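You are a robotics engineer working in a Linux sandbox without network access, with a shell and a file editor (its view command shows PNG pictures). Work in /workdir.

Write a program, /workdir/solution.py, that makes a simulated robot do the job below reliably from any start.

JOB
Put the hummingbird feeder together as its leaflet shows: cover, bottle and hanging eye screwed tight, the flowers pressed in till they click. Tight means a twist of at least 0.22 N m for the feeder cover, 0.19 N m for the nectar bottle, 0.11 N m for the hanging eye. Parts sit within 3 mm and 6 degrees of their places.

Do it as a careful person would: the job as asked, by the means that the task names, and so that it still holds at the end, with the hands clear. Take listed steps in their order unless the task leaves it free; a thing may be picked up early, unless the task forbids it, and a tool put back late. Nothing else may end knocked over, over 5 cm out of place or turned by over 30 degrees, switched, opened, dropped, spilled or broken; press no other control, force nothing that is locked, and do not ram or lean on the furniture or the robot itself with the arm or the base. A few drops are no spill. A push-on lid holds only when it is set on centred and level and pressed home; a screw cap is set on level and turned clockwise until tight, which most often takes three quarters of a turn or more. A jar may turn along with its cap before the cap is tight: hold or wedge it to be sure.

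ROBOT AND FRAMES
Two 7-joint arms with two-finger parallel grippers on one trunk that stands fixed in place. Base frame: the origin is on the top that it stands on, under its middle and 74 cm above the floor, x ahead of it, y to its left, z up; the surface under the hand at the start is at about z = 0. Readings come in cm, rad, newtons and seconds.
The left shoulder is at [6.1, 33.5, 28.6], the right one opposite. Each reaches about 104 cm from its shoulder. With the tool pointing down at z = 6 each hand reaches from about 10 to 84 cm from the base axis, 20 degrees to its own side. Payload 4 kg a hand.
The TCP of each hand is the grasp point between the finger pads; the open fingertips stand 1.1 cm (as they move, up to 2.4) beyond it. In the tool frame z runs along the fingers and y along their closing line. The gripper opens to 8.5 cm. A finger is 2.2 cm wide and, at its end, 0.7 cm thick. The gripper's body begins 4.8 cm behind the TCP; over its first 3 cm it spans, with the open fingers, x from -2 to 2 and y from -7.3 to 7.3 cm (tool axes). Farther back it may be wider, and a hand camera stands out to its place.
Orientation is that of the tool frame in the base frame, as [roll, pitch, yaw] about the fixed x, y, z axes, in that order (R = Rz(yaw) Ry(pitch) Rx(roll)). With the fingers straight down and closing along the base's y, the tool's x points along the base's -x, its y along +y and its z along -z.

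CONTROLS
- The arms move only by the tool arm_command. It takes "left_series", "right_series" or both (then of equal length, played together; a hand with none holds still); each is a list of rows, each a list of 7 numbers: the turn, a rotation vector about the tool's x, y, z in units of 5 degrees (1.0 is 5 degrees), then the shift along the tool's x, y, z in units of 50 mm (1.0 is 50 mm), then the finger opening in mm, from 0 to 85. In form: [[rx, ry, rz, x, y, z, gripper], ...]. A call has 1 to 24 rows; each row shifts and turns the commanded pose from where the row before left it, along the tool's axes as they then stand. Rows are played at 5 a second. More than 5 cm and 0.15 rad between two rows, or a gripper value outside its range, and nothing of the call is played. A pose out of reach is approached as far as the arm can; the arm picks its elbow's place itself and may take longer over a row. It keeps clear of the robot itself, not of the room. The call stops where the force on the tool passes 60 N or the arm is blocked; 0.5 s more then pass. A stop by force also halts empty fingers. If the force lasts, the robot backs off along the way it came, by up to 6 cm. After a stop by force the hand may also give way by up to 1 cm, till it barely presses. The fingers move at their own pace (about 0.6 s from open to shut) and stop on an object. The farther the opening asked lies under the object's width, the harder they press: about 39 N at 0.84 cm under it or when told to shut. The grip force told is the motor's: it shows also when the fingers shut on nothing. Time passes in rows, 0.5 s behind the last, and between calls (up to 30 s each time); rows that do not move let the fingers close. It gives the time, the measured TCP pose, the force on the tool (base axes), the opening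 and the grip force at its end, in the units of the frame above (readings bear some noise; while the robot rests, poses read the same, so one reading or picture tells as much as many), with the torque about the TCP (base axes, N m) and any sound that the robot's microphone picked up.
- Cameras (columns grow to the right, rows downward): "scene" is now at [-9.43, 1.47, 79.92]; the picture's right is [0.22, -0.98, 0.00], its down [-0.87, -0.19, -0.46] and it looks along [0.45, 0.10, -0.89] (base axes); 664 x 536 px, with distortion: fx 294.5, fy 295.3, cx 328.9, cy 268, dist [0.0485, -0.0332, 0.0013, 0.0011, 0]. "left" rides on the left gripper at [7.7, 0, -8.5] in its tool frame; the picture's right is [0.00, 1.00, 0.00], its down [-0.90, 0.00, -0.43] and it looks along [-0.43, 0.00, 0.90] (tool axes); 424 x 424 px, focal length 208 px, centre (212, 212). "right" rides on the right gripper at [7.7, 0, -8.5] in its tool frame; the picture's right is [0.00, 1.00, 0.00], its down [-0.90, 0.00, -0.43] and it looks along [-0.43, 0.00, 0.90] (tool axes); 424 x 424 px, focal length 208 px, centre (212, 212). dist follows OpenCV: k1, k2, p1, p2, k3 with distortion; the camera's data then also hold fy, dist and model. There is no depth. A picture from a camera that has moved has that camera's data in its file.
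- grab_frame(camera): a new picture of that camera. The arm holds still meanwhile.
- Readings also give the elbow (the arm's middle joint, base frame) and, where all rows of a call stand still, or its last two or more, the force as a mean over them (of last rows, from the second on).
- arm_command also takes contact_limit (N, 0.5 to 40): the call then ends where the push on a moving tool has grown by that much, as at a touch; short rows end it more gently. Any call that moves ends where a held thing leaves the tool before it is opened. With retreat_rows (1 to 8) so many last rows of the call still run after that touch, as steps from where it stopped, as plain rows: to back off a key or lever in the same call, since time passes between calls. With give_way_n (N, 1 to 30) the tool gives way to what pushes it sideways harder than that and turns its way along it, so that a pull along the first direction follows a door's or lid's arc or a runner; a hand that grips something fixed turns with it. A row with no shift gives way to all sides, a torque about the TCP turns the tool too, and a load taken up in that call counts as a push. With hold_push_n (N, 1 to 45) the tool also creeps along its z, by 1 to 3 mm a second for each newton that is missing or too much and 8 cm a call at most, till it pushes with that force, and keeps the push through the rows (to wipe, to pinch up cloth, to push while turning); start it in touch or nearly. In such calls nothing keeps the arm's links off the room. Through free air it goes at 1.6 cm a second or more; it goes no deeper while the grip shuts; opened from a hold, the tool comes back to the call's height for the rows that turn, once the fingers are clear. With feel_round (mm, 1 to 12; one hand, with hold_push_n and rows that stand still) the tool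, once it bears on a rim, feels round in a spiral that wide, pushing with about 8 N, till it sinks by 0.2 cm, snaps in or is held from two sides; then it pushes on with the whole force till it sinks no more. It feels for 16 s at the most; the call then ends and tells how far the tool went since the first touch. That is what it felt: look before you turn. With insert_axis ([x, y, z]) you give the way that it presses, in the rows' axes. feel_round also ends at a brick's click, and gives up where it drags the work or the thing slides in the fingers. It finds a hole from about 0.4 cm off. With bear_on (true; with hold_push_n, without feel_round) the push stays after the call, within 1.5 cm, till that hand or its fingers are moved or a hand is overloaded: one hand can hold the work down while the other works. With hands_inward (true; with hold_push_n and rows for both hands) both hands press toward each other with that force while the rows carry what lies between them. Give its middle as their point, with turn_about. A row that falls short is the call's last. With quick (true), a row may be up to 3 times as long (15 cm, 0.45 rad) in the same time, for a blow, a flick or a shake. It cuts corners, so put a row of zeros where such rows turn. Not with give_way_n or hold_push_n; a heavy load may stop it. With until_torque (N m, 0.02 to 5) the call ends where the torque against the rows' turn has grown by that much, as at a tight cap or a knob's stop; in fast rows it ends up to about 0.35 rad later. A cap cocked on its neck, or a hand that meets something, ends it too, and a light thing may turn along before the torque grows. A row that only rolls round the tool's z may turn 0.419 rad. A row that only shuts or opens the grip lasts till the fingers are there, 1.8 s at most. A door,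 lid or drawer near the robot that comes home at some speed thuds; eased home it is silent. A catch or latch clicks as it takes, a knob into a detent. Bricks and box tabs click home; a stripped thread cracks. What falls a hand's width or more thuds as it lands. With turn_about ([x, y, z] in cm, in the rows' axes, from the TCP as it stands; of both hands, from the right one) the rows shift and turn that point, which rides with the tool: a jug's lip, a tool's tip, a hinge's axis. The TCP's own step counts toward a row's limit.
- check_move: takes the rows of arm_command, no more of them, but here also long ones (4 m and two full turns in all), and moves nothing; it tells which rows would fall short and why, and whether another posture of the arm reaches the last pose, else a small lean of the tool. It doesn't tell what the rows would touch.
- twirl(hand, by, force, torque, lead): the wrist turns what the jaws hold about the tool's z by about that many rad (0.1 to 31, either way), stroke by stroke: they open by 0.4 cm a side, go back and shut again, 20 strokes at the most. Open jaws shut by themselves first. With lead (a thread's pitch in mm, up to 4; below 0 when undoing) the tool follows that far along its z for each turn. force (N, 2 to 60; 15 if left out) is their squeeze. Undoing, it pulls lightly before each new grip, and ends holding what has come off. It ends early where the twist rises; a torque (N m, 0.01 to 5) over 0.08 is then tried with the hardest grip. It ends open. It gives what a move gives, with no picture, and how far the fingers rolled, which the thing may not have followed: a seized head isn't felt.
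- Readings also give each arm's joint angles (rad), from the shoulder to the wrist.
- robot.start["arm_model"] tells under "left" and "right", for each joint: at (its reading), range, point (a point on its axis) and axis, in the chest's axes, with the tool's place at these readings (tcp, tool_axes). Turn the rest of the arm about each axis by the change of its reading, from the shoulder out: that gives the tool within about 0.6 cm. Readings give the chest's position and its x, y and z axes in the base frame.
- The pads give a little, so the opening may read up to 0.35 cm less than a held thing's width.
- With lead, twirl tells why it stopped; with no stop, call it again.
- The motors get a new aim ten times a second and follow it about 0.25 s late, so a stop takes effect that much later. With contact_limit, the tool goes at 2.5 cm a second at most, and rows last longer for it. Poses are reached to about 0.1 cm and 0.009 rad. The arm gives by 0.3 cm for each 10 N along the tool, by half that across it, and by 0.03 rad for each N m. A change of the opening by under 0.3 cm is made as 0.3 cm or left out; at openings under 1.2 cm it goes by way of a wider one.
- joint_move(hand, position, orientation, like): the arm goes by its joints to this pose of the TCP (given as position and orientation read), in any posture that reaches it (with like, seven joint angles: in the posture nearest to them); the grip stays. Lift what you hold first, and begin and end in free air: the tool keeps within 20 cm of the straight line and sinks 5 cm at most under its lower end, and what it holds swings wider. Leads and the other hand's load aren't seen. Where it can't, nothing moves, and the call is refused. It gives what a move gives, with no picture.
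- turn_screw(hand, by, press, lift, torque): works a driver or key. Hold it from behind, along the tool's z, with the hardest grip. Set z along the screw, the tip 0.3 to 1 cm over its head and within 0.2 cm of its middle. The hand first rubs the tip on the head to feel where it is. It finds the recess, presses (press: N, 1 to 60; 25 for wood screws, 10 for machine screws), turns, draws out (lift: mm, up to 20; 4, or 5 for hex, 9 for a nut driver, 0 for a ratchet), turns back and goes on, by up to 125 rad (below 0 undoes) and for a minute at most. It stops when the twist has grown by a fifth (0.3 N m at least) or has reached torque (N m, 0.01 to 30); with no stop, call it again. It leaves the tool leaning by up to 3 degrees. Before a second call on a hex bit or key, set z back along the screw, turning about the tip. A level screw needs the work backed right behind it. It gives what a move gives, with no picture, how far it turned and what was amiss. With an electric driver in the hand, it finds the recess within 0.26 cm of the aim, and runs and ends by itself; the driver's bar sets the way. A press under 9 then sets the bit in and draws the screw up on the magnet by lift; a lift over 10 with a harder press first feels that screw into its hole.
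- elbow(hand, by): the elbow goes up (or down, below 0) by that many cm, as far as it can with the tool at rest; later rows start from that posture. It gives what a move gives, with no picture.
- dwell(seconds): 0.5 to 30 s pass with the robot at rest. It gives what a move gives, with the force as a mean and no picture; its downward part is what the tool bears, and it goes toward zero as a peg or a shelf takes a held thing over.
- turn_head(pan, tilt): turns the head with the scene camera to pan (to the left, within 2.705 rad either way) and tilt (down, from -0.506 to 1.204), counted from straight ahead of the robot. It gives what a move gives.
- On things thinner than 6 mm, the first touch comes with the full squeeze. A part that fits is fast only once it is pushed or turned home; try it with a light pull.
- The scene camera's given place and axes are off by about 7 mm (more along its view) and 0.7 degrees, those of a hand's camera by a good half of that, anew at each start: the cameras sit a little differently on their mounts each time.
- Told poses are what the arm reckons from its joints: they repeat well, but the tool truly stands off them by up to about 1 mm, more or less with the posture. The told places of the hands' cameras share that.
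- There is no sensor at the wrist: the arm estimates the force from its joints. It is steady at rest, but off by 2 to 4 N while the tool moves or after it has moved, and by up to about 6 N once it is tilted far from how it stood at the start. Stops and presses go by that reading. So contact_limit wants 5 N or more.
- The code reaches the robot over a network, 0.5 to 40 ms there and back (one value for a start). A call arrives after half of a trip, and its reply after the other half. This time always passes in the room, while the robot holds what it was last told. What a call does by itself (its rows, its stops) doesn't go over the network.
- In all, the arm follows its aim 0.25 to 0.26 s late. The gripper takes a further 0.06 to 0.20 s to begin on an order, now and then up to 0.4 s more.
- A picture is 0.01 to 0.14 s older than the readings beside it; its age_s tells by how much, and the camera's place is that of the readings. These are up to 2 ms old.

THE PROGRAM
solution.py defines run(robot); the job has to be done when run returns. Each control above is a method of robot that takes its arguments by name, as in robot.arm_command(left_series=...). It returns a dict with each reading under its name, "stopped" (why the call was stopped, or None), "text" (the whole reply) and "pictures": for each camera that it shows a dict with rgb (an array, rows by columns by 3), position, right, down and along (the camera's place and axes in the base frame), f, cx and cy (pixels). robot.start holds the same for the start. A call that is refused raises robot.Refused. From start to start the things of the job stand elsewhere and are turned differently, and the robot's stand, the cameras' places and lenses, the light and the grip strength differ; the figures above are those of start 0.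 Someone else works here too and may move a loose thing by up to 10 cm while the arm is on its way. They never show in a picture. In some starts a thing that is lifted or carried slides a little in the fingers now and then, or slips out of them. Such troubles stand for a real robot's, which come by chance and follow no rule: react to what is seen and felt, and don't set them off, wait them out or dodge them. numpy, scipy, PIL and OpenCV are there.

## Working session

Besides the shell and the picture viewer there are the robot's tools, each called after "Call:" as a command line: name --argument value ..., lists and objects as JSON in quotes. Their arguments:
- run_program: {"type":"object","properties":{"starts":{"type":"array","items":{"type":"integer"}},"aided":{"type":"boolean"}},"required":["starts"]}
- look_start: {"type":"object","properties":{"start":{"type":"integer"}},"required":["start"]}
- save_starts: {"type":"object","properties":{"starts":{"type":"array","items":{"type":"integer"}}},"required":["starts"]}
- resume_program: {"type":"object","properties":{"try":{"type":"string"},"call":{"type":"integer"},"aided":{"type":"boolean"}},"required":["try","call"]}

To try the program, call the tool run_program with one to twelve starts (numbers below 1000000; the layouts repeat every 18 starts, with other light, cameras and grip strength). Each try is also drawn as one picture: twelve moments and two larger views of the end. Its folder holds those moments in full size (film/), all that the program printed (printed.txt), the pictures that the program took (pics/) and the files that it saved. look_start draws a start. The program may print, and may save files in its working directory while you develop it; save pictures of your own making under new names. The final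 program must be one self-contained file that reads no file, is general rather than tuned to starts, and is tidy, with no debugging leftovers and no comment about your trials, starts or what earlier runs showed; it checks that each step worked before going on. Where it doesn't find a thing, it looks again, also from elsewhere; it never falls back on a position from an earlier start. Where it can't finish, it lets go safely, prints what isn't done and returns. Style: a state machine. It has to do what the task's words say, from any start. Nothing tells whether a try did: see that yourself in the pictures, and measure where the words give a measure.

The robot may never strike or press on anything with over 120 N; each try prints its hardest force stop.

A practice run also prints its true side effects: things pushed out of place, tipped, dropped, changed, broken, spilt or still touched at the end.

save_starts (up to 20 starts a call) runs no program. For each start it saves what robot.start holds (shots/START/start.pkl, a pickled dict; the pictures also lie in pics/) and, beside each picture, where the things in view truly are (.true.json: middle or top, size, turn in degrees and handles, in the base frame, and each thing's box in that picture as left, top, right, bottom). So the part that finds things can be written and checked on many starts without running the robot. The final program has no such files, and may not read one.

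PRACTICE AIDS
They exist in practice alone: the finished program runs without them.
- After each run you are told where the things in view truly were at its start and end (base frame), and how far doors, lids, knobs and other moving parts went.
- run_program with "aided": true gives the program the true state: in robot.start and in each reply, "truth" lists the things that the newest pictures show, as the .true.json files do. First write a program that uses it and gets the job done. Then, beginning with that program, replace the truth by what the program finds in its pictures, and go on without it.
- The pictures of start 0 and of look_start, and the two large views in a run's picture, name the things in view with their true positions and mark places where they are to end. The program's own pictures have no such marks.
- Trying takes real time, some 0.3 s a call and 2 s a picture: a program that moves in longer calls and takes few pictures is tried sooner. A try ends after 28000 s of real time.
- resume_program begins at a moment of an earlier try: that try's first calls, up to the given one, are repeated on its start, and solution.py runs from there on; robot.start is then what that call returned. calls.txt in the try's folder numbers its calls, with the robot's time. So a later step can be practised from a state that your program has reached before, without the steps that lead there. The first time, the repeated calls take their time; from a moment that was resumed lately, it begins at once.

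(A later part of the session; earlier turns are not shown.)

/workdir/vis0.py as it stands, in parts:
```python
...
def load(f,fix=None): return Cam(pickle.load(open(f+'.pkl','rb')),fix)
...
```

View /workdir/tmp/a.png

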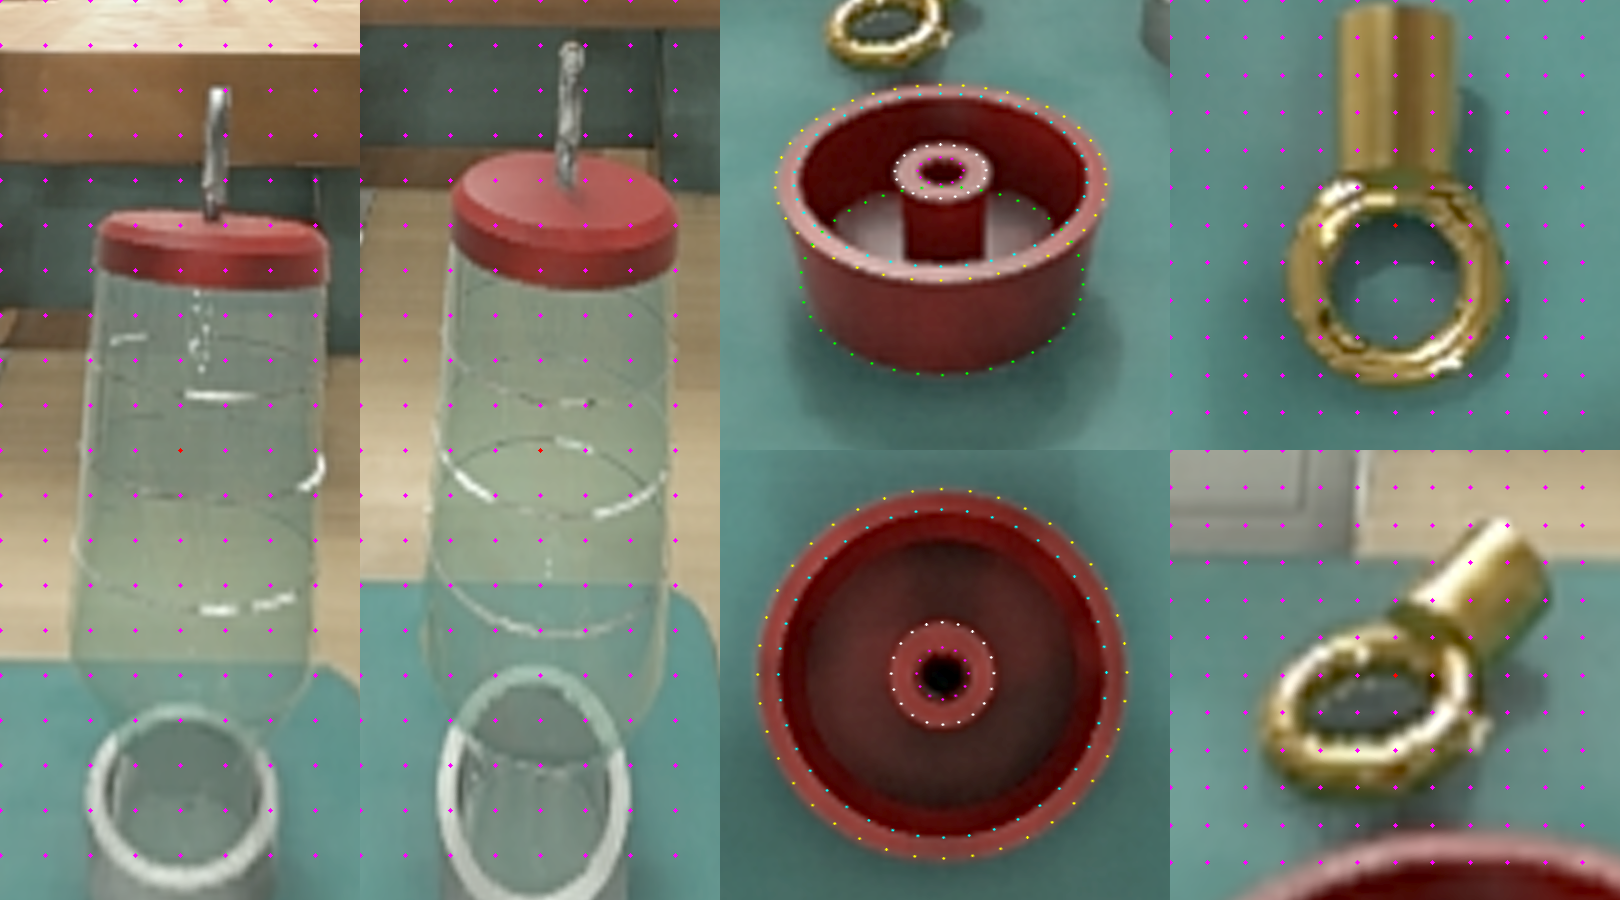

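```bash
cd /workdir; ls; echo ------; cat lib1.py; echo ------; cat kin0.py; echo -----; cat vis0.py
```

```text
kin0.py
lib0.py
lib1.py
pics
runs
shots
solution.py
start0
t1.py
t2.py
t3.py
tmp
tools.py
vis0.py
------
import numpy as np, cv2, time, pickle
from scipy.spatial.transform import Rotation as Rot
np.set_printoptions(precision=2,suppress=True,linewidth=160)
def Rz(a): return Rot.from_euler('z',a).as_matrix()
def Ry(a): return Rot.from_euler('y',a).as_matrix()
def Rx(a): return Rot.from_euler('x',a).as_matrix()
DOWN=np.diag([-1.,1.,-1.]); Z=np.array([0,0,1.])
def down(yaw=0.): return Rz(yaw)@DOWN
def tip(g): return 1.1+np.sqrt(5.715**2-(g/2-.55)**2)-4.355
def V(*a): return np.array(a,float)
class H:
    def __init__(s,W,h):
        s.W=W; s.h=h; s.gap=min(85,W.last[h+'_finger_gap']*10)
        if W.last[h+'_grip_force']>8: s.gap=0
        s.sync()
    def meas(s): l=s.W.last; return np.array(l[s.h+'_position'],float),Rot.from_euler('xyz',l[s.h+'_orientation']).as_matrix()
    def sync(s): s.p,s.R=s.meas()
    def show(s,tag):
        l=s.W.last;h=s.h; p,R=s.meas()
        extra=[x[:230] for x in l['text'].split('\n') if not x.startswith(('stopped in','t:','left_','right_','chest','head','left joints','right joints'))]
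        print(f'[{s.W.n}]',tag,'t',l['t'],p,'d',p-s.p,'dR',Rot.from_matrix(R@s.R.T).as_rotvec()*57.3,'F',l[h+'_ft_force'],'T',l[h+'_wrist_torque'],'gap',l[h+'_finger_gap'],l[h+'_grip_force'],'q7',l[h+'_joint angles'][6],(l['stopped'] or '')[:90],*extra)
    def cmd(s,rows,**k):
        for i in range(0,len(rows),24):
            s.W.call('arm_command',**{s.h+'_series':[[float(v) for v in r] for r in rows[i:i+24]]},**k)
            if s.W.last['stopped']: break
        return s.W.last
    def go(s,p=None,R=None,gap=None,step=4,astep=0.14,tag=None,extra=0,**k):
        p=s.p if p is None else np.array(p,float); R1=s.R if R is None else R
        if gap is not None: s.gap=gap
        rv=Rot.from_matrix(s.R.T@R1).as_rotvec(); d=p-s.p
        n=int(max(1,np.ceil(np.linalg.norm(d)/step),np.ceil(np.linalg.norm(rv)/astep))); out=[];R=s.R
        for i in range(n):
            out.append([*(np.degrees(rv/n)/5),*(R.T@d/n/5),s.gap]); R=R@Rot.from_rotvec(rv/n).as_matrix()
        out+=[[0]*6+[s.gap]]*extra
        r=s.cmd(out,**k); s.p,s.R=p,R1
        if tag or r['stopped']: s.show(tag)
        if r['stopped'] or k.get('hold_push_n') or np.linalg.norm(s.meas()[0]-s.p)>0.5: s.sync()
        return r
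    def grip(s,g,tag=None): return s.go(gap=g,tag=tag)
    def roll(s,a,per=0.2,tag=None,**k):
        n=int(np.ceil(abs(a)/per)); r=s.cmd([[0,0,np.degrees(a/n)/5,0,0,0,s.gap]]*n,**k); s.R=s.R@Rz(a)
        if tag: s.show(tag)
        if r['stopped'] or k: s.sync()
    def still(s,n,tag=None,**k):
        s.cmd([[0]*6+[s.gap]]*n,**k)
        if tag: s.show(tag)
        if k: s.sync()
class World:
    def __init__(s,robot): s.r=robot; s.last=robot.start; s.n=0; s.L=H(s,'left'); s.Rt=H(s,'right')
    def call(s,f,**k):
        r=getattr(s.r,f)(**k); s.n+=1
        if 'left_position' in r: s.last=r
        return r
    def pic(s,c,name=None):
        r=s.call('grab_frame',camera=c); p=r['pictures'][c]; s.T=r.get('truth')
        if name:
            cv2.imwrite(name+'.png',p['rgb'][:,:,::-1]); pickle.dump(dict(p,reads={k:v for k,v in s.last.items() if k!='pictures'}),open(name+'.pkl','wb'))
        return p
    def truth(s,c,*names,name=None):
        s.pic(c,name); out=[t for t in s.T if any(n in t['name'] for n in names)]
        print('   TRUTH',' | '.join(f"{t['name']} {t['centre']} y{t['yaw']} t{t['tilt']}" for t in out)); return out
------
class Chain:
    def __init__(s,model,origin,axes):
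        C=np.array(axes,float).T; o=np.array(origin,float)
        s.q0=np.array(model['at']); s.lo,s.hi=np.array(model['range']).T
        s.pt=np.array(model['point'])@C.T+o; s.ax=np.array(model['axis'])@C.T
        s.ax/=np.linalg.norm(s.ax,axis=1,keepdims=True)
        s.tcp=C@np.array(model['tcp'])+o; s.R=C@np.array(model['tool_axes']).T
        s.K=np.array([np.cross(np.eye(3),a) for a in s.ax])
    def fk(s,q):
        q=np.atleast_2d(q); n=len(q); R=np.tile(np.eye(3),(n,1,1)); t=np.zeros((n,3)); P=np.empty((n,7,3)); A=np.empty((n,7,3))
        for j in range(7):
            P[:,j]=R@s.pt[j]+t; A[:,j]=R@s.ax[j]; d=(q[:,j]-s.q0[j])[:,None,None]
            R=R@(np.eye(3)+np.sin(d)*s.K[j]+(1-np.cos(d))*(s.K[j]@s.K[j])); t=P[:,j]-R@s.pt[j]
        return R@s.tcp+t,R@s.R,P,A
    def ik(s,p,R,q,rest=None,steps=60):
        p=np.atleast_2d(p); R=np.reshape(R,(-1,3,3)); q=np.broadcast_to(q,(len(p),7)).astype(float).copy()
        for k in range(steps):
            p1,R1,P,A=s.fk(q)
            e=np.concatenate([(p-p1)/30,Rot.from_matrix(R@R1.transpose(0,2,1)).as_rotvec()],1)
            J=np.concatenate([np.cross(A,p1[:,None]-P)/30,A],2).transpose(0,2,1)
            Jp=J.transpose(0,2,1)@np.linalg.inv(J@J.transpose(0,2,1)+2e-3*np.eye(6))
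            pull=np.zeros_like(q)
            if k<steps-8:
                pull[:,2]=-0.3*q[:,2]
                pull+=0.6*(np.clip(s.lo+0.35-q,0,None)-np.clip(q-s.hi+0.35,0,None))
            d=(Jp@(e-(J@pull[...,None])[...,0])[...,None])[...,0]+pull
            d*=np.minimum(1,0.4/(np.abs(d).max(1,keepdims=True)+1e-9)); q+=d
            q[:,::2]=(q[:,::2]+np.pi)%(2*np.pi)-np.pi; q[:,1::2]=np.clip(q[:,1::2],s.lo[1::2],s.hi[1::2])
        p1,R1,_,_=s.fk(q)
        err=np.linalg.norm(p-p1,axis=1)+30*Rot.from_matrix(R@R1.transpose(0,2,1)).magnitude()
        return q,err
-----
import numpy as np, cv2, pickle
from scipy.spatial.transform import Rotation as Rot
from scipy.optimize import least_squares
from scipy.ndimage import map_coordinates
class Cam:
    def __init__(s,p,fix=None):
        s.rgb=p['rgb']; s.p0=np.array(p['position'],float); A=np.stack([p['right'],p['down'],p['along']],1)
        u,_,v=np.linalg.svd(A); s.A0=u@v; s.f=p['f']; s.c=np.array([p['cx'],p['cy']]); s.set(np.zeros(6) if fix is None else fix)
    def set(s,x):
        s.p=s.p0+s.A0@x[:3]; s.A=s.A0@Rot.from_rotvec(x[3:6]).as_matrix()
    def proj(s,P):
        q=(np.asarray(P,float)-s.p)@s.A
        return q[...,:2]/q[...,2:]*s.f+s.c
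    def ray(s,uv):
        uv=np.asarray(uv,float); q=np.concatenate([(uv-s.c)/s.f,np.ones(uv.shape[:-1]+(1,))],-1); return q@s.A.T
    def hit(s,uv,z):
        d=s.ray(uv); return s.p+d*((z-s.p[2])/d[...,2:])
def circ(c,r,n=90):
    a=np.arange(n)*2*np.pi/n
    return np.array(c)+r*np.stack([np.cos(a),np.sin(a),0*a],1)
def load(f,fix=None): return Cam(pickle.load(open(f+'.pkl','rb')),fix)
def overlay(cam,curves,centre,half,scale,gamma=0.7):
    u,v=cam.proj(centre); u0=int(u-half); v0=int(v-half)
    M=np.array([[scale,0,-u0*scale],[0,scale,-v0*scale]],float)
    im=cv2.warpAffine(cam.rgb[:,:,::-1],M,(int(2*half*scale),)*2,flags=cv2.INTER_CUBIC)
    im=(255*(im/255.)**gamma).astype(np.uint8)
    for k,P in enumerate(curves):
        q=(cam.proj(P)-[u0,v0])*scale
        for a in q: cv2.circle(im,(int(a[0]*8),int(a[1]*8)),6,[(0,255,255),(255,255,0),(255,255,255),(255,0,255),(0,255,0)][k%5],-1,cv2.LINE_AA,3)
    return im[::-1,::-1].copy()
```

```bash
cd /workdir; cat tools.py; echo ----; cat t1.py; echo ----; cat t2.py; echo ----; tail -80 solution.py; ls runs; ls shots/4 shots/4/pics; cat shots/4/pics/*scene.true.json | head -150
```

```text
import cv2, numpy as np, json, pickle
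def montage(ims, cols, scale=1.0):
    ims=[cv2.resize(i,None,fx=scale,fy=scale,interpolation=cv2.INTER_CUBIC if scale>1 else cv2.INTER_AREA) for i in ims]
    h=max(i.shape[0] for i in ims); w=max(i.shape[1] for i in ims)
    rows=(len(ims)+cols-1)//cols
    M=np.zeros((rows*h,cols*w,3),np.uint8)
    for k,i in enumerate(ims):
        r,c=divmod(k,cols); M[r*h:r*h+i.shape[0],c*w:c*w+i.shape[1]]=i
    return M
----
from vis0 import *; from tools import montage
import sys
np.set_printoptions(precision=3,suppress=True,linewidth=150)
def annulus(cam,P):
    """centre of the sleeve top by fitting its outer and inner edge"""
    g=cam.rgb.astype(float).min(2)
    # coarse: correlation in the plane
    s=np.arange(-1.2,1.21,0.06); X,Y=np.meshgrid(s,s,indexing='ij')
    s2=np.arange(-2.4,2.41,0.06); X2,Y2=np.meshgrid(s2,s2,indexing='ij')
    uv=cam.proj(np.stack([P[0]+X2,P[1]+Y2,P[2]+0*X2],-1))
    c=cam.proj(P)
    if c.min()<18 or c.max()>406: return None
    patch=map_coordinates(g,[uv[...,1],uv[...,0]],order=3,mode='nearest').astype(np.float32)
    r=np.hypot(X,Y); T=(np.clip((0.92-r)/0.1+.5,0,1)*np.clip((r-0.42)/0.1+.5,0,1)).astype(np.float32)
    m=cv2.matchTemplate(patch,T,cv2.TM_CCOEFF_NORMED); i,j=np.unravel_index(m.argmax(),m.shape)
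    if m.max()<0.72 or min(i,j)<1 or max(i,j)>=m.shape[0]-1: return None
    di=(m[i-1,j]-m[i+1,j])/(2*(m[i-1,j]-2*m[i,j]+m[i+1,j])); dj=(m[i,j-1]-m[i,j+1])/(2*(m[i,j-1]-2*m[i,j]+m[i,j+1]))
    return cam.proj([P[0]-1.2+(i+di)*0.06,P[1]-1.2+(j+dj)*0.06,P[2]])
c=load('runs/005_start4/calL0')
for u in [(204,243),(147,243),(91,243),(33,243)]: print(c.hit([423-u[0]/1.2,423-u[1]/1.2],2.5))
for H in 'LR':
    cams=[load(f'runs/005_start4/cal{H}{k}') for k in range(11)]
    pts=np.array([[29.1,18.7+4.8*k,2.5] for k in range(5)])
    x=np.zeros(6)
    for it in range(3):
        obs=[(i,j,annulus(c,P)) for i,c in enumerate(cams) for j,P in enumerate(pts)]; obs=[o for o in obs if o[2] is not None]
        def res(v):
            for c in cams: c.set(v[:6])
            P=v[6:].reshape(-1,3)
            return np.concatenate([cams[i].proj(P[j])-uv for i,j,uv in obs]+[v[:3]/0.4*.5,v[3:6]/0.007*.5,(P-pts).ravel()*.01])
        r=least_squares(res,np.r_[x,pts.ravel()],loss='soft_l1',f_scale=0.7); x=r.x[:6]; pts=r.x[6:].reshape(-1,3); e=res(r.x)[:2*len(obs)].reshape(-1,2)
    print(H,len(obs),x,np.sqrt((e**2).mean())); print(pts)
    for i in range(11): print(i,[ (j,np.round(e[k],1).tolist()) for k,(a,j,_) in enumerate(obs) if a==i])
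    np.save(f'tmp/fix4{H}.npy',x)
print('=====')
for H in 'LR':
    cams=[load(f'runs/005_start4/cal{H}{k}',np.load(f'tmp/fix4{H}.npy')) for k in range(11)]
    if H=='L': cams+=[load(f'runs/004_start4/{n}{k}',np.load(f'tmp/fix4{H}.npy')) for n in ['ring','basin','flower'] for k in range(3)]
    pts=np.array([[28.8,18.5+4.95*k,2.2] for k in range(5)])
    obs=[(i,j,annulus(c,P)) for i,c in enumerate(cams) for j,P in enumerate(pts)]; obs=[o for o in obs if o[2] is not None]
    for wf,wk,wc in((1e4,1e4,1e4),(1,1e4,1e4),(1e4,1,1e4),(1,1,1e4),(1,1,.01)):
        def pr(c,P,v):
            q=(P-c.p)@c.A; q=q[:2]/q[2]; return q*(1+v[6]+v[7]*(q@q))*c.f+c.c+v[8:10]
        def res(v):
            for c in cams: c.set(v[:6])
            P=v[10:].reshape(-1,3)
            return np.concatenate([pr(cams[i],P[j],v)-uv for i,j,uv in obs]+[v[:3]/0.4*.2,v[3:6]/0.007*.2,v[6:10]*[wf,wk,wc,wc],(P-pts).ravel()*.01])
        r=least_squares(res,np.r_[np.zeros(10),pts.ravel()],loss='soft_l1',f_scale=0.7); e=res(r.x)[:2*len(obs)].reshape(-1,2)
        print(H,len(obs),r.x[:10],np.sqrt((e**2).mean()).round(3),r.x[10:13],r.x[19:22])
----
from vis0 import *; from tools import montage
L=np.array([0.025,-0.385,-0.865,0.007,0.009,-0.004]);Rr=np.array([0.015,0.233,-0.45,0.002,-0.007,0.007])
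def rect(c,o,ex,ey,hw,hh,s,grid=1):
    U,V=np.meshgrid(np.arange(-hw*s,hw*s)/s,np.arange(-hh*s,hh*s)/s)
    uv=c.proj(np.array(o)+U[...,None]*ex+V[...,None]*ey).astype(np.float32); im=cv2.remap(c.rgb[:,:,::-1],uv[...,0],uv[...,1],cv2.INTER_CUBIC)
    im=(255*(im/255.)**0.7).astype(np.uint8)
    for a in np.arange(-np.floor(hw),hw,grid):
        for b in np.arange(-np.floor(hh),hh,grid): cv2.circle(im,(int((a+hw)*s),int((b+hh)*s)),2,(0,0,255) if a==b==0 else (255,0,255),-1)
    return im
if __name__=='__main__':
    d='runs/011_start4/'
    ims=[cv2.resize(load(d+n).rgb[180:320,142:282][::-1,::-1,::-1],None,fx=3.4,fy=3.4,interpolation=cv2.INTER_CUBIC) for n in ('f1','f2','f3')]
    ims.append(rect(load(d+'f4',Rr),[34.15,4,19.5],np.array([1,0,0]),np.array([0,0,-1]),3,3,80,0.5))
    cv2.imwrite('tmp/a.png',montage(ims,4))
----
        print(f'[{s.W.n}]',tag,'t',l['t'],p,'d',p-s.p,'dR',Rot.from_matrix(R@s.R.T).as_rotvec()*57.3,'F',l[h+'_ft_force'],'T',l[h+'_wrist_torque'],'gap',l[h+'_finger_gap'],l[h+'_grip_force'],'q7',l[h+'_joint angles'][6],(l['stopped'] or '')[:90],*extra)
    def cmd(s,rows,**k):
        for i in range(0,len(rows),24):
            s.W.call('arm_command',**{s.h+'_series':[[float(v) for v in r] for r in rows[i:i+24]]},**k)
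            if s.W.last['stopped']: break
        return s.W.last
    def go(s,p=None,R=None,gap=None,step=4,astep=0.14,tag=None,extra=0,**k):
        p=s.p if p is None else np.array(p,float); R1=s.R if R is None else R
        if gap is not None: s.gap=gap
        rv=Rot.from_matrix(s.R.T@R1).as_rotvec(); d=p-s.p
        n=int(max(1,np.ceil(np.linalg.norm(d)/step),np.ceil(np.linalg.norm(rv)/astep))); out=[];R=s.R
        for i in range(n):
            out.append([*(np.degrees(rv/n)/5),*(R.T@d/n/5),s.gap]); R=R@Rot.from_rotvec(rv/n).as_matrix()
        out+=[[0]*6+[s.gap]]*extra
        r=s.cmd(out,**k); s.p,s.R=p,R1
        if tag or r['stopped']: s.show(tag)
        if r['stopped'] or k.get('hold_push_n') or np.linalg.norm(s.meas()[0]-s.p)>0.5: s.sync()
        return r
    def grip(s,g,tag=None): return s.go(gap=g,tag=tag)
    def roll(s,a,per=0.2,tag=None,**k):
        n=int(np.ceil(abs(a)/per)); r=s.cmd([[0,0,np.degrees(a/n)/5,0,0,0,s.gap]]*n,**k); s.R=s.R@Rz(a)
        if tag: s.show(tag)
        if r['stopped'] or k: s.sync()
    def still(s,n,tag=None,**k):
        s.cmd([[0]*6+[s.gap]]*n,**k)
        if tag: s.show(tag)
        if k: s.sync()
class World:
    def __init__(s,robot): s.r=robot; s.last=robot.start; s.n=0; s.L=H(s,'left'); s.Rt=H(s,'right')
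    def call(s,f,**k):
        r=getattr(s.r,f)(**k); s.n+=1
        if 'left_position' in r: s.last=r
        return r
    def pic(s,c,name=None):
        r=s.call('grab_frame',camera=c); p=r['pictures'][c]; s.T=r.get('truth')
        if name:
            cv2.imwrite(name+'.png',p['rgb'][:,:,::-1]); pickle.dump(dict(p,reads={k:v for k,v in s.last.items() if k!='pictures'}),open(name+'.pkl','wb'))
        return p
    def truth(s,c,*names,name=None):
        s.pic(c,name); out=[t for t in s.T if any(n in t['name'] for n in names)]
        print('   TRUTH',' | '.join(f"{t['name']} {t['centre']} y{t['yaw']} t{t['tilt']}" for t in out)); return out
class Chain:
    def __init__(s,model,origin,axes):
        C=np.array(axes,float).T; o=np.array(origin,float)
        s.q0=np.array(model['at']); s.lo,s.hi=np.array(model['range']).T
        s.pt=np.array(model['point'])@C.T+o; s.ax=np.array(model['axis'])@C.T
        s.ax/=np.linalg.norm(s.ax,axis=1,keepdims=True)
        s.tcp=C@np.array(model['tcp'])+o; s.R=C@np.array(model['tool_axes']).T
        s.K=np.array([np.cross(np.eye(3),a) for a in s.ax])
    def fk(s,q):
        q=np.atleast_2d(q); n=len(q); R=np.tile(np.eye(3),(n,1,1)); t=np.zeros((n,3)); P=np.empty((n,7,3)); A=np.empty((n,7,3))
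        for j in range(7):
            P[:,j]=R@s.pt[j]+t; A[:,j]=R@s.ax[j]; d=(q[:,j]-s.q0[j])[:,None,None]
            R=R@(np.eye(3)+np.sin(d)*s.K[j]+(1-np.cos(d))*(s.K[j]@s.K[j])); t=P[:,j]-R@s.pt[j]
        return R@s.tcp+t,R@s.R,P,A
    def ik(s,p,R,q,rest=None,steps=60):
        p=np.atleast_2d(p); R=np.reshape(R,(-1,3,3)); q=np.broadcast_to(q,(len(p),7)).astype(float).copy()
        for k in range(steps):
            p1,R1,P,A=s.fk(q)
            e=np.concatenate([(p-p1)/30,Rot.from_matrix(R@R1.transpose(0,2,1)).as_rotvec()],1)
            J=np.concatenate([np.cross(A,p1[:,None]-P)/30,A],2).transpose(0,2,1)
            Jp=J.transpose(0,2,1)@np.linalg.inv(J@J.transpose(0,2,1)+2e-3*np.eye(6))
            pull=np.zeros_like(q)
            if k<steps-8:
                pull[:,2]=-0.3*q[:,2]
                pull+=0.6*(np.clip(s.lo+0.35-q,0,None)-np.clip(q-s.hi+0.35,0,None))
            d=(Jp@(e-(J@pull[...,None])[...,0])[...,None])[...,0]+pull
            d*=np.minimum(1,0.4/(np.abs(d).max(1,keepdims=True)+1e-9)); q+=d
            q[:,::2]=(q[:,::2]+np.pi)%(2*np.pi)-np.pi; q[:,1::2]=np.clip(q[:,1::2],s.lo[1::2],s.hi[1::2])
        p1,R1,_,_=s.fk(q)
        err=np.linalg.norm(p-p1,axis=1)+30*Rot.from_matrix(R@R1.transpose(0,2,1)).magnitude()
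        return q,err
def run(robot):
    W=World(robot); L,R=W.L,W.Rt
    c=V(31.4,8.42,0); a=np.radians(2); hole=c+4.3*V(np.cos(a),np.sin(a),0)
    L.go([34,4,14],down(0)); L.go(hole+(4.7+3.85+.5)*Z,tag='over'); W.truth('left','flower','cover',name='i0')
    L.go(L.p-1.7*Z,step=.2,contact_limit=6,tag='touch'); W.truth('left','flower','cover',name='i1')
    L.still(10,'feel',hold_push_n=20,feel_round=4); W.truth('left','flower','cover',name='i2'); 
    L.still(10,'push',hold_push_n=35); W.truth('left','flower','cover',name='i3')
    L.grip(36,'open'); L.go(L.p+6*Z); W.truth('left','flower','cover',name='i4')
002_start4
003_start4
004_start4
005_start4
006_start4
007_start4
008_start4
009_start4
010_start4
011_start4
012_start4
shots/4:
pics
start.pkl

shots/4/pics:
000_left.json
000_left.png
000_left.true.json
000_right.json
000_right.png
000_right.true.json
000_scene.json
000_scene.png
000_scene.true.json
{"time_s": 0.0, "things": [{"name": "perch ring", "centre": [42.5, 29.5, 1.4], "size": [17.0, 17.0, 1.0], "yaw": -90.0, "tilt": 0, "foot_top_z": [0.9, 1.9], "box": [205, 178, 269, 231]}, {"name": "ant moat", "centre": [38.9, -17.2, 2.0], "size": [5.4, 5.4, 2.2], "yaw": -90.0, "tilt": 0, "foot_top_z": [0.9, 3.1], "box": [400, 215, 421, 237]}, {"name": "feeder cover", "centre": [20.6, -21.5, 2.6], "size": [12.5, 12.5, 3.4], "yaw": -33.0, "tilt": 0, "foot_top_z": [0.9, 4.3], "box": [402, 269, 456, 321]}, {"name": "feeding flower", "centre": [19.8, 23.3, 2.1], "size": [2.5, 2.3, 2.4], "yaw": 99.0, "tilt": 0, "foot_top_z": [0.9, 3.3], "box": [237, 275, 249, 286]}, {"name": "feeding flower", "centre": [25.6, -0.3, 2.1], "size": [2.5, 2.3, 2.4], "yaw": 0.0, "tilt": 0, "foot_top_z": [0.9, 3.3], "box": [337, 261, 348, 271]}, {"name": "feeding flower", "centre": [27.3, 36.7, 2.1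], "size": [2.5, 2.3, 2.4], "yaw": 55.0, "tilt": 0, "foot_top_z": [0.9, 3.3], "box": [189, 243, 201, 254]}, {"name": "feeding flower", "centre": [25.6, 21.8, 2.1], "size": [2.5, 2.3, 2.4], "yaw": -58.0, "tilt": 0, "foot_top_z": [0.9, 3.3], "box": [248, 254, 259, 265]}, {"name": "feeding flower", "centre": [19.5, 38.3, 2.1], "size": [2.5, 2.3, 2.4], "yaw": -89.0, "tilt": 0, "foot_top_z": [0.9, 3.3], "box": [175, 271, 186, 283]}, {"name": "nectar bottle", "centre": [47.4, -24.0, 9.3], "size": [5.8, 5.8, 16.7], "yaw": -90.0, "tilt": 0, "foot_top_z": [0.9, 17.6], "box": [427, 160, 462, 206]}, {"name": "hanging eye", "centre": [47.6, -16.2, 1.6], "size": [3.2, 1.6, 4.8], "yaw": -124.0, "tilt": 101, "foot_top_z": [0.3, 2.9], "box": [398, 191, 413, 206]}, {"name": "folded teal t-shirt", "centre": [44.0, -41.3, 3.1], "size": [18.9, 22.9, 2.1], "yaw": -89.0, "tilt": 0, "foot_top_z": [2.1, 4.2], "box": [466, 178, 546, 253]}, {"name": "nectar basin", "centre": [31.4, 8.5, 2.6], "size": [12.6, 12.6, 3.4], "yaw": -90.0, "tilt": 0, "foot_top_z": [0.9, 4.3], "box": [285, 221, 334, 269]}, {"name": "folded blue t-shirt", "centre": [43.8, -41.0, 1.0], "size": [18.9, 22.9, 2.1], "yaw": -91.0, "tilt": 0, "foot_top_z": [-0.2, 2.2], "box": [463, 188, 538, 260]}, {"name": "teal board", "centre": [35.9, 6.0, 1.3], "size": [70.0, 34.0, 2.5], "yaw": -90.0, "tilt": 0, "foot_top_z": [0.0, 2.5], "box": [173, 172, 460, 304]}, {"name": "hummingbird feeder leaflet", "centre": [63.3, 6.0, 13.3], "size": [42.0, 19.3, 26.5], "yaw": -90.0, "tilt": 0, "foot_top_z": [0.0, 26.5], "box": [242, 48, 423, 184]}, {"name": "wooden tray", "centre": [24.0, -38.0, 1.6], "size": [13.0, 9.2, 3.2], "yaw": -90.0, "tilt": 0, "foot_top_z": [0.0, 3.2], "box": [468, 266, 531, 308]}]}
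```

View /workdir/start0/pics/000_scene.png

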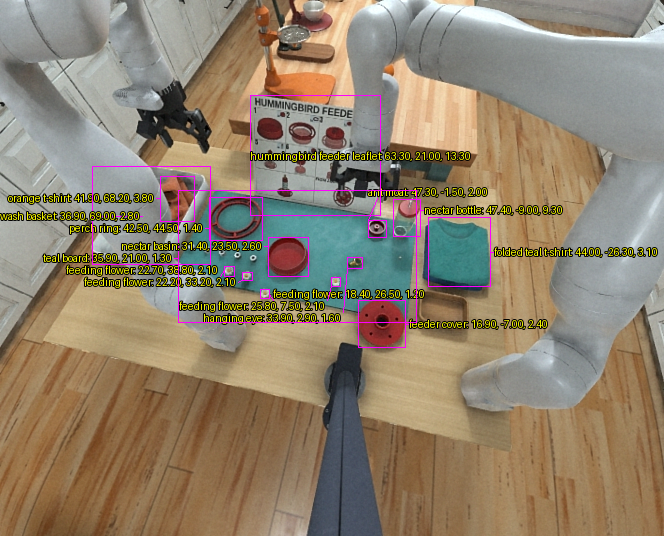

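```bash
cd /workdir; ls tmp; python3 -c "
import json
for s in range(18):
    T=json.load(open(f'shots/{s}/pics/000_scene.true.json'))['things']
    seen={}
    for c in ('scene','left','right'):
        for t in json.load(open(f'shots/{s}/pics/000_{c}.true.json'))['things']:
            seen[(t['name'],tuple(t['centre']))]=t
    print(s,' | '.join(f\"{t['name'].split()[-1]} {t['centre']} y{t['yaw']:.0f} t{t['tilt']}\" for t in sorted(seen.values(),key=lambda t:t['name'].split()[-1]) if t['name'].split()[-1] in ('bottle','eye','moat','cover','flower','basin')))
"
```

```text
a.png
all.txt
b.png
c.png
fix4L.npy
fix4R.npy
m0.png
m1.png
m2.png
0 basin [31.4, 23.5, 2.6] y-90 t0 | bottle [47.4, -9.0, 9.3] y-90 t0 | cover [16.9, -7.0, 2.4] y166 t6 | eye [33.9, 2.9, 1.6] y44 t101 | flower [22.2, 33.2, 2.1] y-132 t0 | flower [18.4, 26.5, 1.2] y133 t0 | flower [25.8, 7.5, 2.1] y-103 t0 | flower [22.7, 38.8, 2.1] y60 t0 | moat [47.3, -1.5, 2.0] y89 t0
1 basin [31.4, 23.5, 2.6] y-90 t0 | bottle [58.4, -5.5, 2.8] y35 t90 | cover [23.3, 2.8, 2.6] y-172 t0 | eye [46.7, -1.9, 1.6] y162 t101 | flower [27.9, 50.4, 2.1] y-11 t0 | flower [23.0, 47.8, 2.1] y141 t0 | flower [16.7, 35.4, 1.2] y-107 t0 | flower [22.3, 39.4, 2.1] y149 t0 | flower [25.6, 55.3, 2.1] y179 t0 | moat [35.9, 11.8, 2.0] y-20 t0
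2 basin [31.4, 23.5, 2.6] y-90 t0 | bottle [50.5, -1.6, 3.7] y73 t90 | cover [21.2, -4.0, 2.6] y80 t0 | eye [40.6, -11.3, 1.6] y-164 t101 | flower [24.0, 43.8, 2.1] y-4 t0 | flower [29.9, 51.7, 2.1] y-177 t0 | flower [17.4, 14.0, 1.2] y-44 t0 | flower [18.2, 46.7, 1.2] y121 t0 | flower [22.1, 21.7, 2.1] y177 t0 | moat [34.3, 8.8, 2.0] y91 t0
3 basin [26.4, 8.5, 2.6] y-90 t0 | bottle [41.5, -19.3, 3.8] y-6 t90 | cover [15.9, -15.4, 2.6] y106 t0 | eye [33.7, -22.6, 1.6] y3 t96 | flower [17.4, 39.6, 2.1] y-176 t0 | flower [18.3, 18.8, 2.1] y-110 t0 | flower [12.1, 23.2, 1.2] y-98 t0 | flower [12.3, 10.8, 1.2] y173 t0 | flower [23.7, -4.7, 2.1] y-96 t0 | moat [33.9, -17.2, 2.0] y-90 t0
4 basin [31.4, 8.5, 2.6] y-90 t0 | bottle [47.4, -24.0, 9.3] y-90 t0 | cover [20.6, -21.5, 2.6] y-33 t0 | eye [47.6, -16.2, 1.6] y-124 t101 | flower [19.8, 23.3, 2.1] y99 t0 | flower [25.6, -0.3, 2.1] y0 t0 | flower [27.3, 36.7, 2.1] y55 t0 | flower [25.6, 21.8, 2.1] y-58 t0 | flower [19.5, 38.3, 2.1] y-89 t0 | moat [38.9, -17.2, 2.0] y-90 t0
5 basin [26.4, 8.5, 2.6] y-90 t0 | bottle [42.4, -24.0, 9.3] y-90 t0 | cover [22.0, -14.0, 2.6] y84 t0 | eye [48.7, -18.7, 1.1] y-108 t82 | flower [16.2, 33.9, 2.1] y-35 t0 | flower [15.3, 22.6, 2.1] y-85 t0 | flower [17.1, 12.3, 2.1] y-30 t0 | flower [26.2, -2.2, 2.1] y-100 t0 | flower [13.4, 28.9, 1.2] y-24 t0 | moat [33.9, -17.2, 2.0] y-90 t0
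6 basin [26.4, 8.5, 2.6] y-90 t0 | bottle [42.4, -24.0, 9.3] y-90 t0 | cover [15.5, -9.7, 2.6] y-156 t0 | eye [40.7, -18.9, 1.6] y12 t101 | flower [18.2, 32.1, 2.1] y-45 t0 | flower [15.0, 37.4, 2.1] y-35 t0 | flower [13.3, 30.5, 1.2] y66 t0 | flower [13.3, 11.7, 1.2] y-131 t0 | flower [17.9, 20.5, 2.1] y69 t0 | moat [30.6, -17.5, 2.0] y-124 t0
7 basin [26.4, 8.5, 2.6] y-90 t0 | bottle [49.0, -22.3, 3.5] y-67 t99 | cover [19.8, -11.8, 2.6] y-86 t0 | eye [40.0, -19.7, 1.6] y139 t101 | flower [22.8, 25.3, 2.1] y-46 t0 | flower [19.1, 30.2, 2.1] y-128 t0 | flower [12.4, 12.5, 1.2] y-172 t0 | flower [17.7, 18.0, 2.1] y-123 t0 | flower [17.7, 35.9, 2.1] y89 t0 | moat [33.4, -18.8, 2.0] y89 t0
8 basin [31.4, 23.5, 2.6] y-90 t0 | bottle [47.4, -9.0, 9.3] y-90 t0 | cover [22.5, 1.5, 2.6] y87 t0 | eye [46.8, -1.0, 1.6] y71 t101 | flower [21.6, 33.7, 2.1] y-148 t0 | flower [26.7, 48.4, 2.1] y32 t0 | flower [17.8, 46.8, 1.2] y-69 t91 | flower [24.6, 54.0, 2.1] y62 t0 | flower [17.1, 25.2, 1.2] y-103 t0 | moat [34.2, 5.4, 2.0] y156 t0
9 basin [26.4, 8.5, 2.6] y-90 t0 | bottle [42.4, -24.0, 9.3] y-90 t0 | cover [21.0, -16.9, 2.6] y109 t0 | eye [41.2, -18.0, 1.6] y113 t101 | flower [13.5, 26.4, 1.2] y-144 t0 | flower [18.0, 37.0, 2.1] y142 t0 | flower [15.3, 12.4, 2.1] y134 t0 | flower [26.2, -2.5, 2.1] y-124 t0 | flower [14.2, 18.9, 2.1] y60 t0 | moat [33.9, -17.2, 2.0] y-90 t0
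10 basin [31.4, 23.5, 2.6] y-90 t0 | bottle [52.6, -7.6, 3.8] y85 t90 | cover [19.2, -7.0, 2.6] y-156 t0 | eye [45.7, -6.0, 1.6] y-91 t101 | flower [24.7, 47.5, 2.1] y1 t0 | flower [21.7, 32.4, 2.1] y-83 t0 | flower [21.6, 37.2, 2.1] y150 t0 | flower [21.0, 51.7, 2.1] y-36 t0 | flower [20.5, 21.8, 2.1] y168 t0 | moat [33.5, 6.6, 2.0] y116 t0
11 basin [26.4, 8.5, 2.6] y-90 t0 | bottle [46.3, -18.8, 3.7] y74 t91 | cover [22.5, -16.6, 2.6] y-82 t0 | eye [48.8, -26.3, 0.9] y-9 t88 | flower [14.4, 9.1, 2.1] y167 t0 | flower [15.7, 32.5, 2.1] y131 t0 | flower [15.5, -4.9, 2.1] y-60 t0 | flower [12.2, 25.8, 1.2] y-89 t90 | flower [18.9, 39.3, 2.1] y133 t0 | moat [33.9, -17.2, 2.0] y-90 t0
12 basin [26.4, 8.5, 2.6] y-90 t0 | bottle [42.4, -24.0, 9.3] y-90 t0 | cover [17.5, -8.5, 2.6] y55 t0 | eye [42.4, -17.5, 1.6] y-119 t101 | flower [14.2, 37.1, 2.1] y-141 t0 | flower [16.8, 32.5, 2.1] y149 t0 | flower [12.1, 24.6, 1.2] y-54 t0 | flower [18.1, 26.1, 2.1] y-46 t0 | flower [14.5, 17.3, 2.1] y160 t0 | moat [31.2, -20.7, 2.0] y-6 t0
13 basin [26.4, 8.5, 2.6] y-90 t0 | bottle [42.4, -24.0, 9.3] y-90 t0 | cover [21.6, -13.1, 2.6] y76 t0 | eye [35.1, -22.9, 1.6] y116 t99 | flower [18.3, 21.3, 2.1] y-2 t0 | flower [18.0, 30.5, 2.1] y-90 t0 | flower [25.9, 24.7, 2.1] y136 t0 | flower [22.8, 20.5, 2.1] y85 t0 | flower [12.9, 12.8, 1.2] y134 t0 | moat [33.9, -17.2, 2.0] y-90 t0
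14 basin [26.4, 8.5, 2.6] y-90 t0 | bottle [42.4, -24.0, 9.3] y-90 t0 | cover [16.0, -6.5, 2.6] y-8 t0 | eye [28.1, -14.2, 1.6] y26 t101 | flower [18.0, 20.1, 2.1] y-85 t0 | flower [15.7, 35.0, 2.1] y-5 t0 | flower [19.0, 27.0, 2.1] y-142 t0 | flower [12.8, 3.7, 1.2] y75 t0 | flower [14.7, 24.7, 2.1] y-7 t0 | moat [31.5, -21.0, 2.0] y0 t0
15 basin [26.4, 18.5, 2.6] y-90 t0 | bottle [42.4, -14.0, 9.3] y-90 t0 | cover [16.6, -1.5, 2.6] y-6 t0 | eye [33.4, -15.0, 3.3] y-90 t0 | flower [16.6, 37.4, 2.1] y-175 t0 | flower [13.5, 26.4, 1.2] y-177 t0 | flower [22.6, 36.8, 2.1] y-75 t0 | flower [18.6, 32.6, 2.1] y-103 t0 | moat [29.2, 3.5, 2.0] y25 t0
16 basin [26.4, 8.5, 2.6] y-90 t0 | bottle [42.4, -24.0, 9.3] y-90 t0 | cover [21.1, -9.5, 2.6] y56 t0 | eye [30.5, -24.2, 1.6] y-15 t101 | flower [17.6, 39.7, 2.1] y127 t0 | flower [13.5, 33.0, 1.2] y32 t0 | flower [16.5, 25.7, 2.1] y63 t0 | flower [12.3, 11.3, 1.2] y-57 t0 | flower [15.2, 4.0, 2.1] y-78 t0 | moat [33.9, -17.2, 2.0] y-90 t0
17 basin [26.4, 18.5, 2.6] y-90 t0 | bottle [49.9, -10.6, 3.3] y18 t95 | cover [13.6, -12.4, 2.6] y-177 t8 | eye [33.4, -15.0, 3.3] y-90 t0 | flower [16.1, 33.9, 2.1] y103 t0 | flower [25.9, 46.7, 2.1] y-147 t0 | flower [15.9, 26.3, 2.1] y-102 t0 | moat [27.8, 2.1, 2.0] y-167 t0
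```

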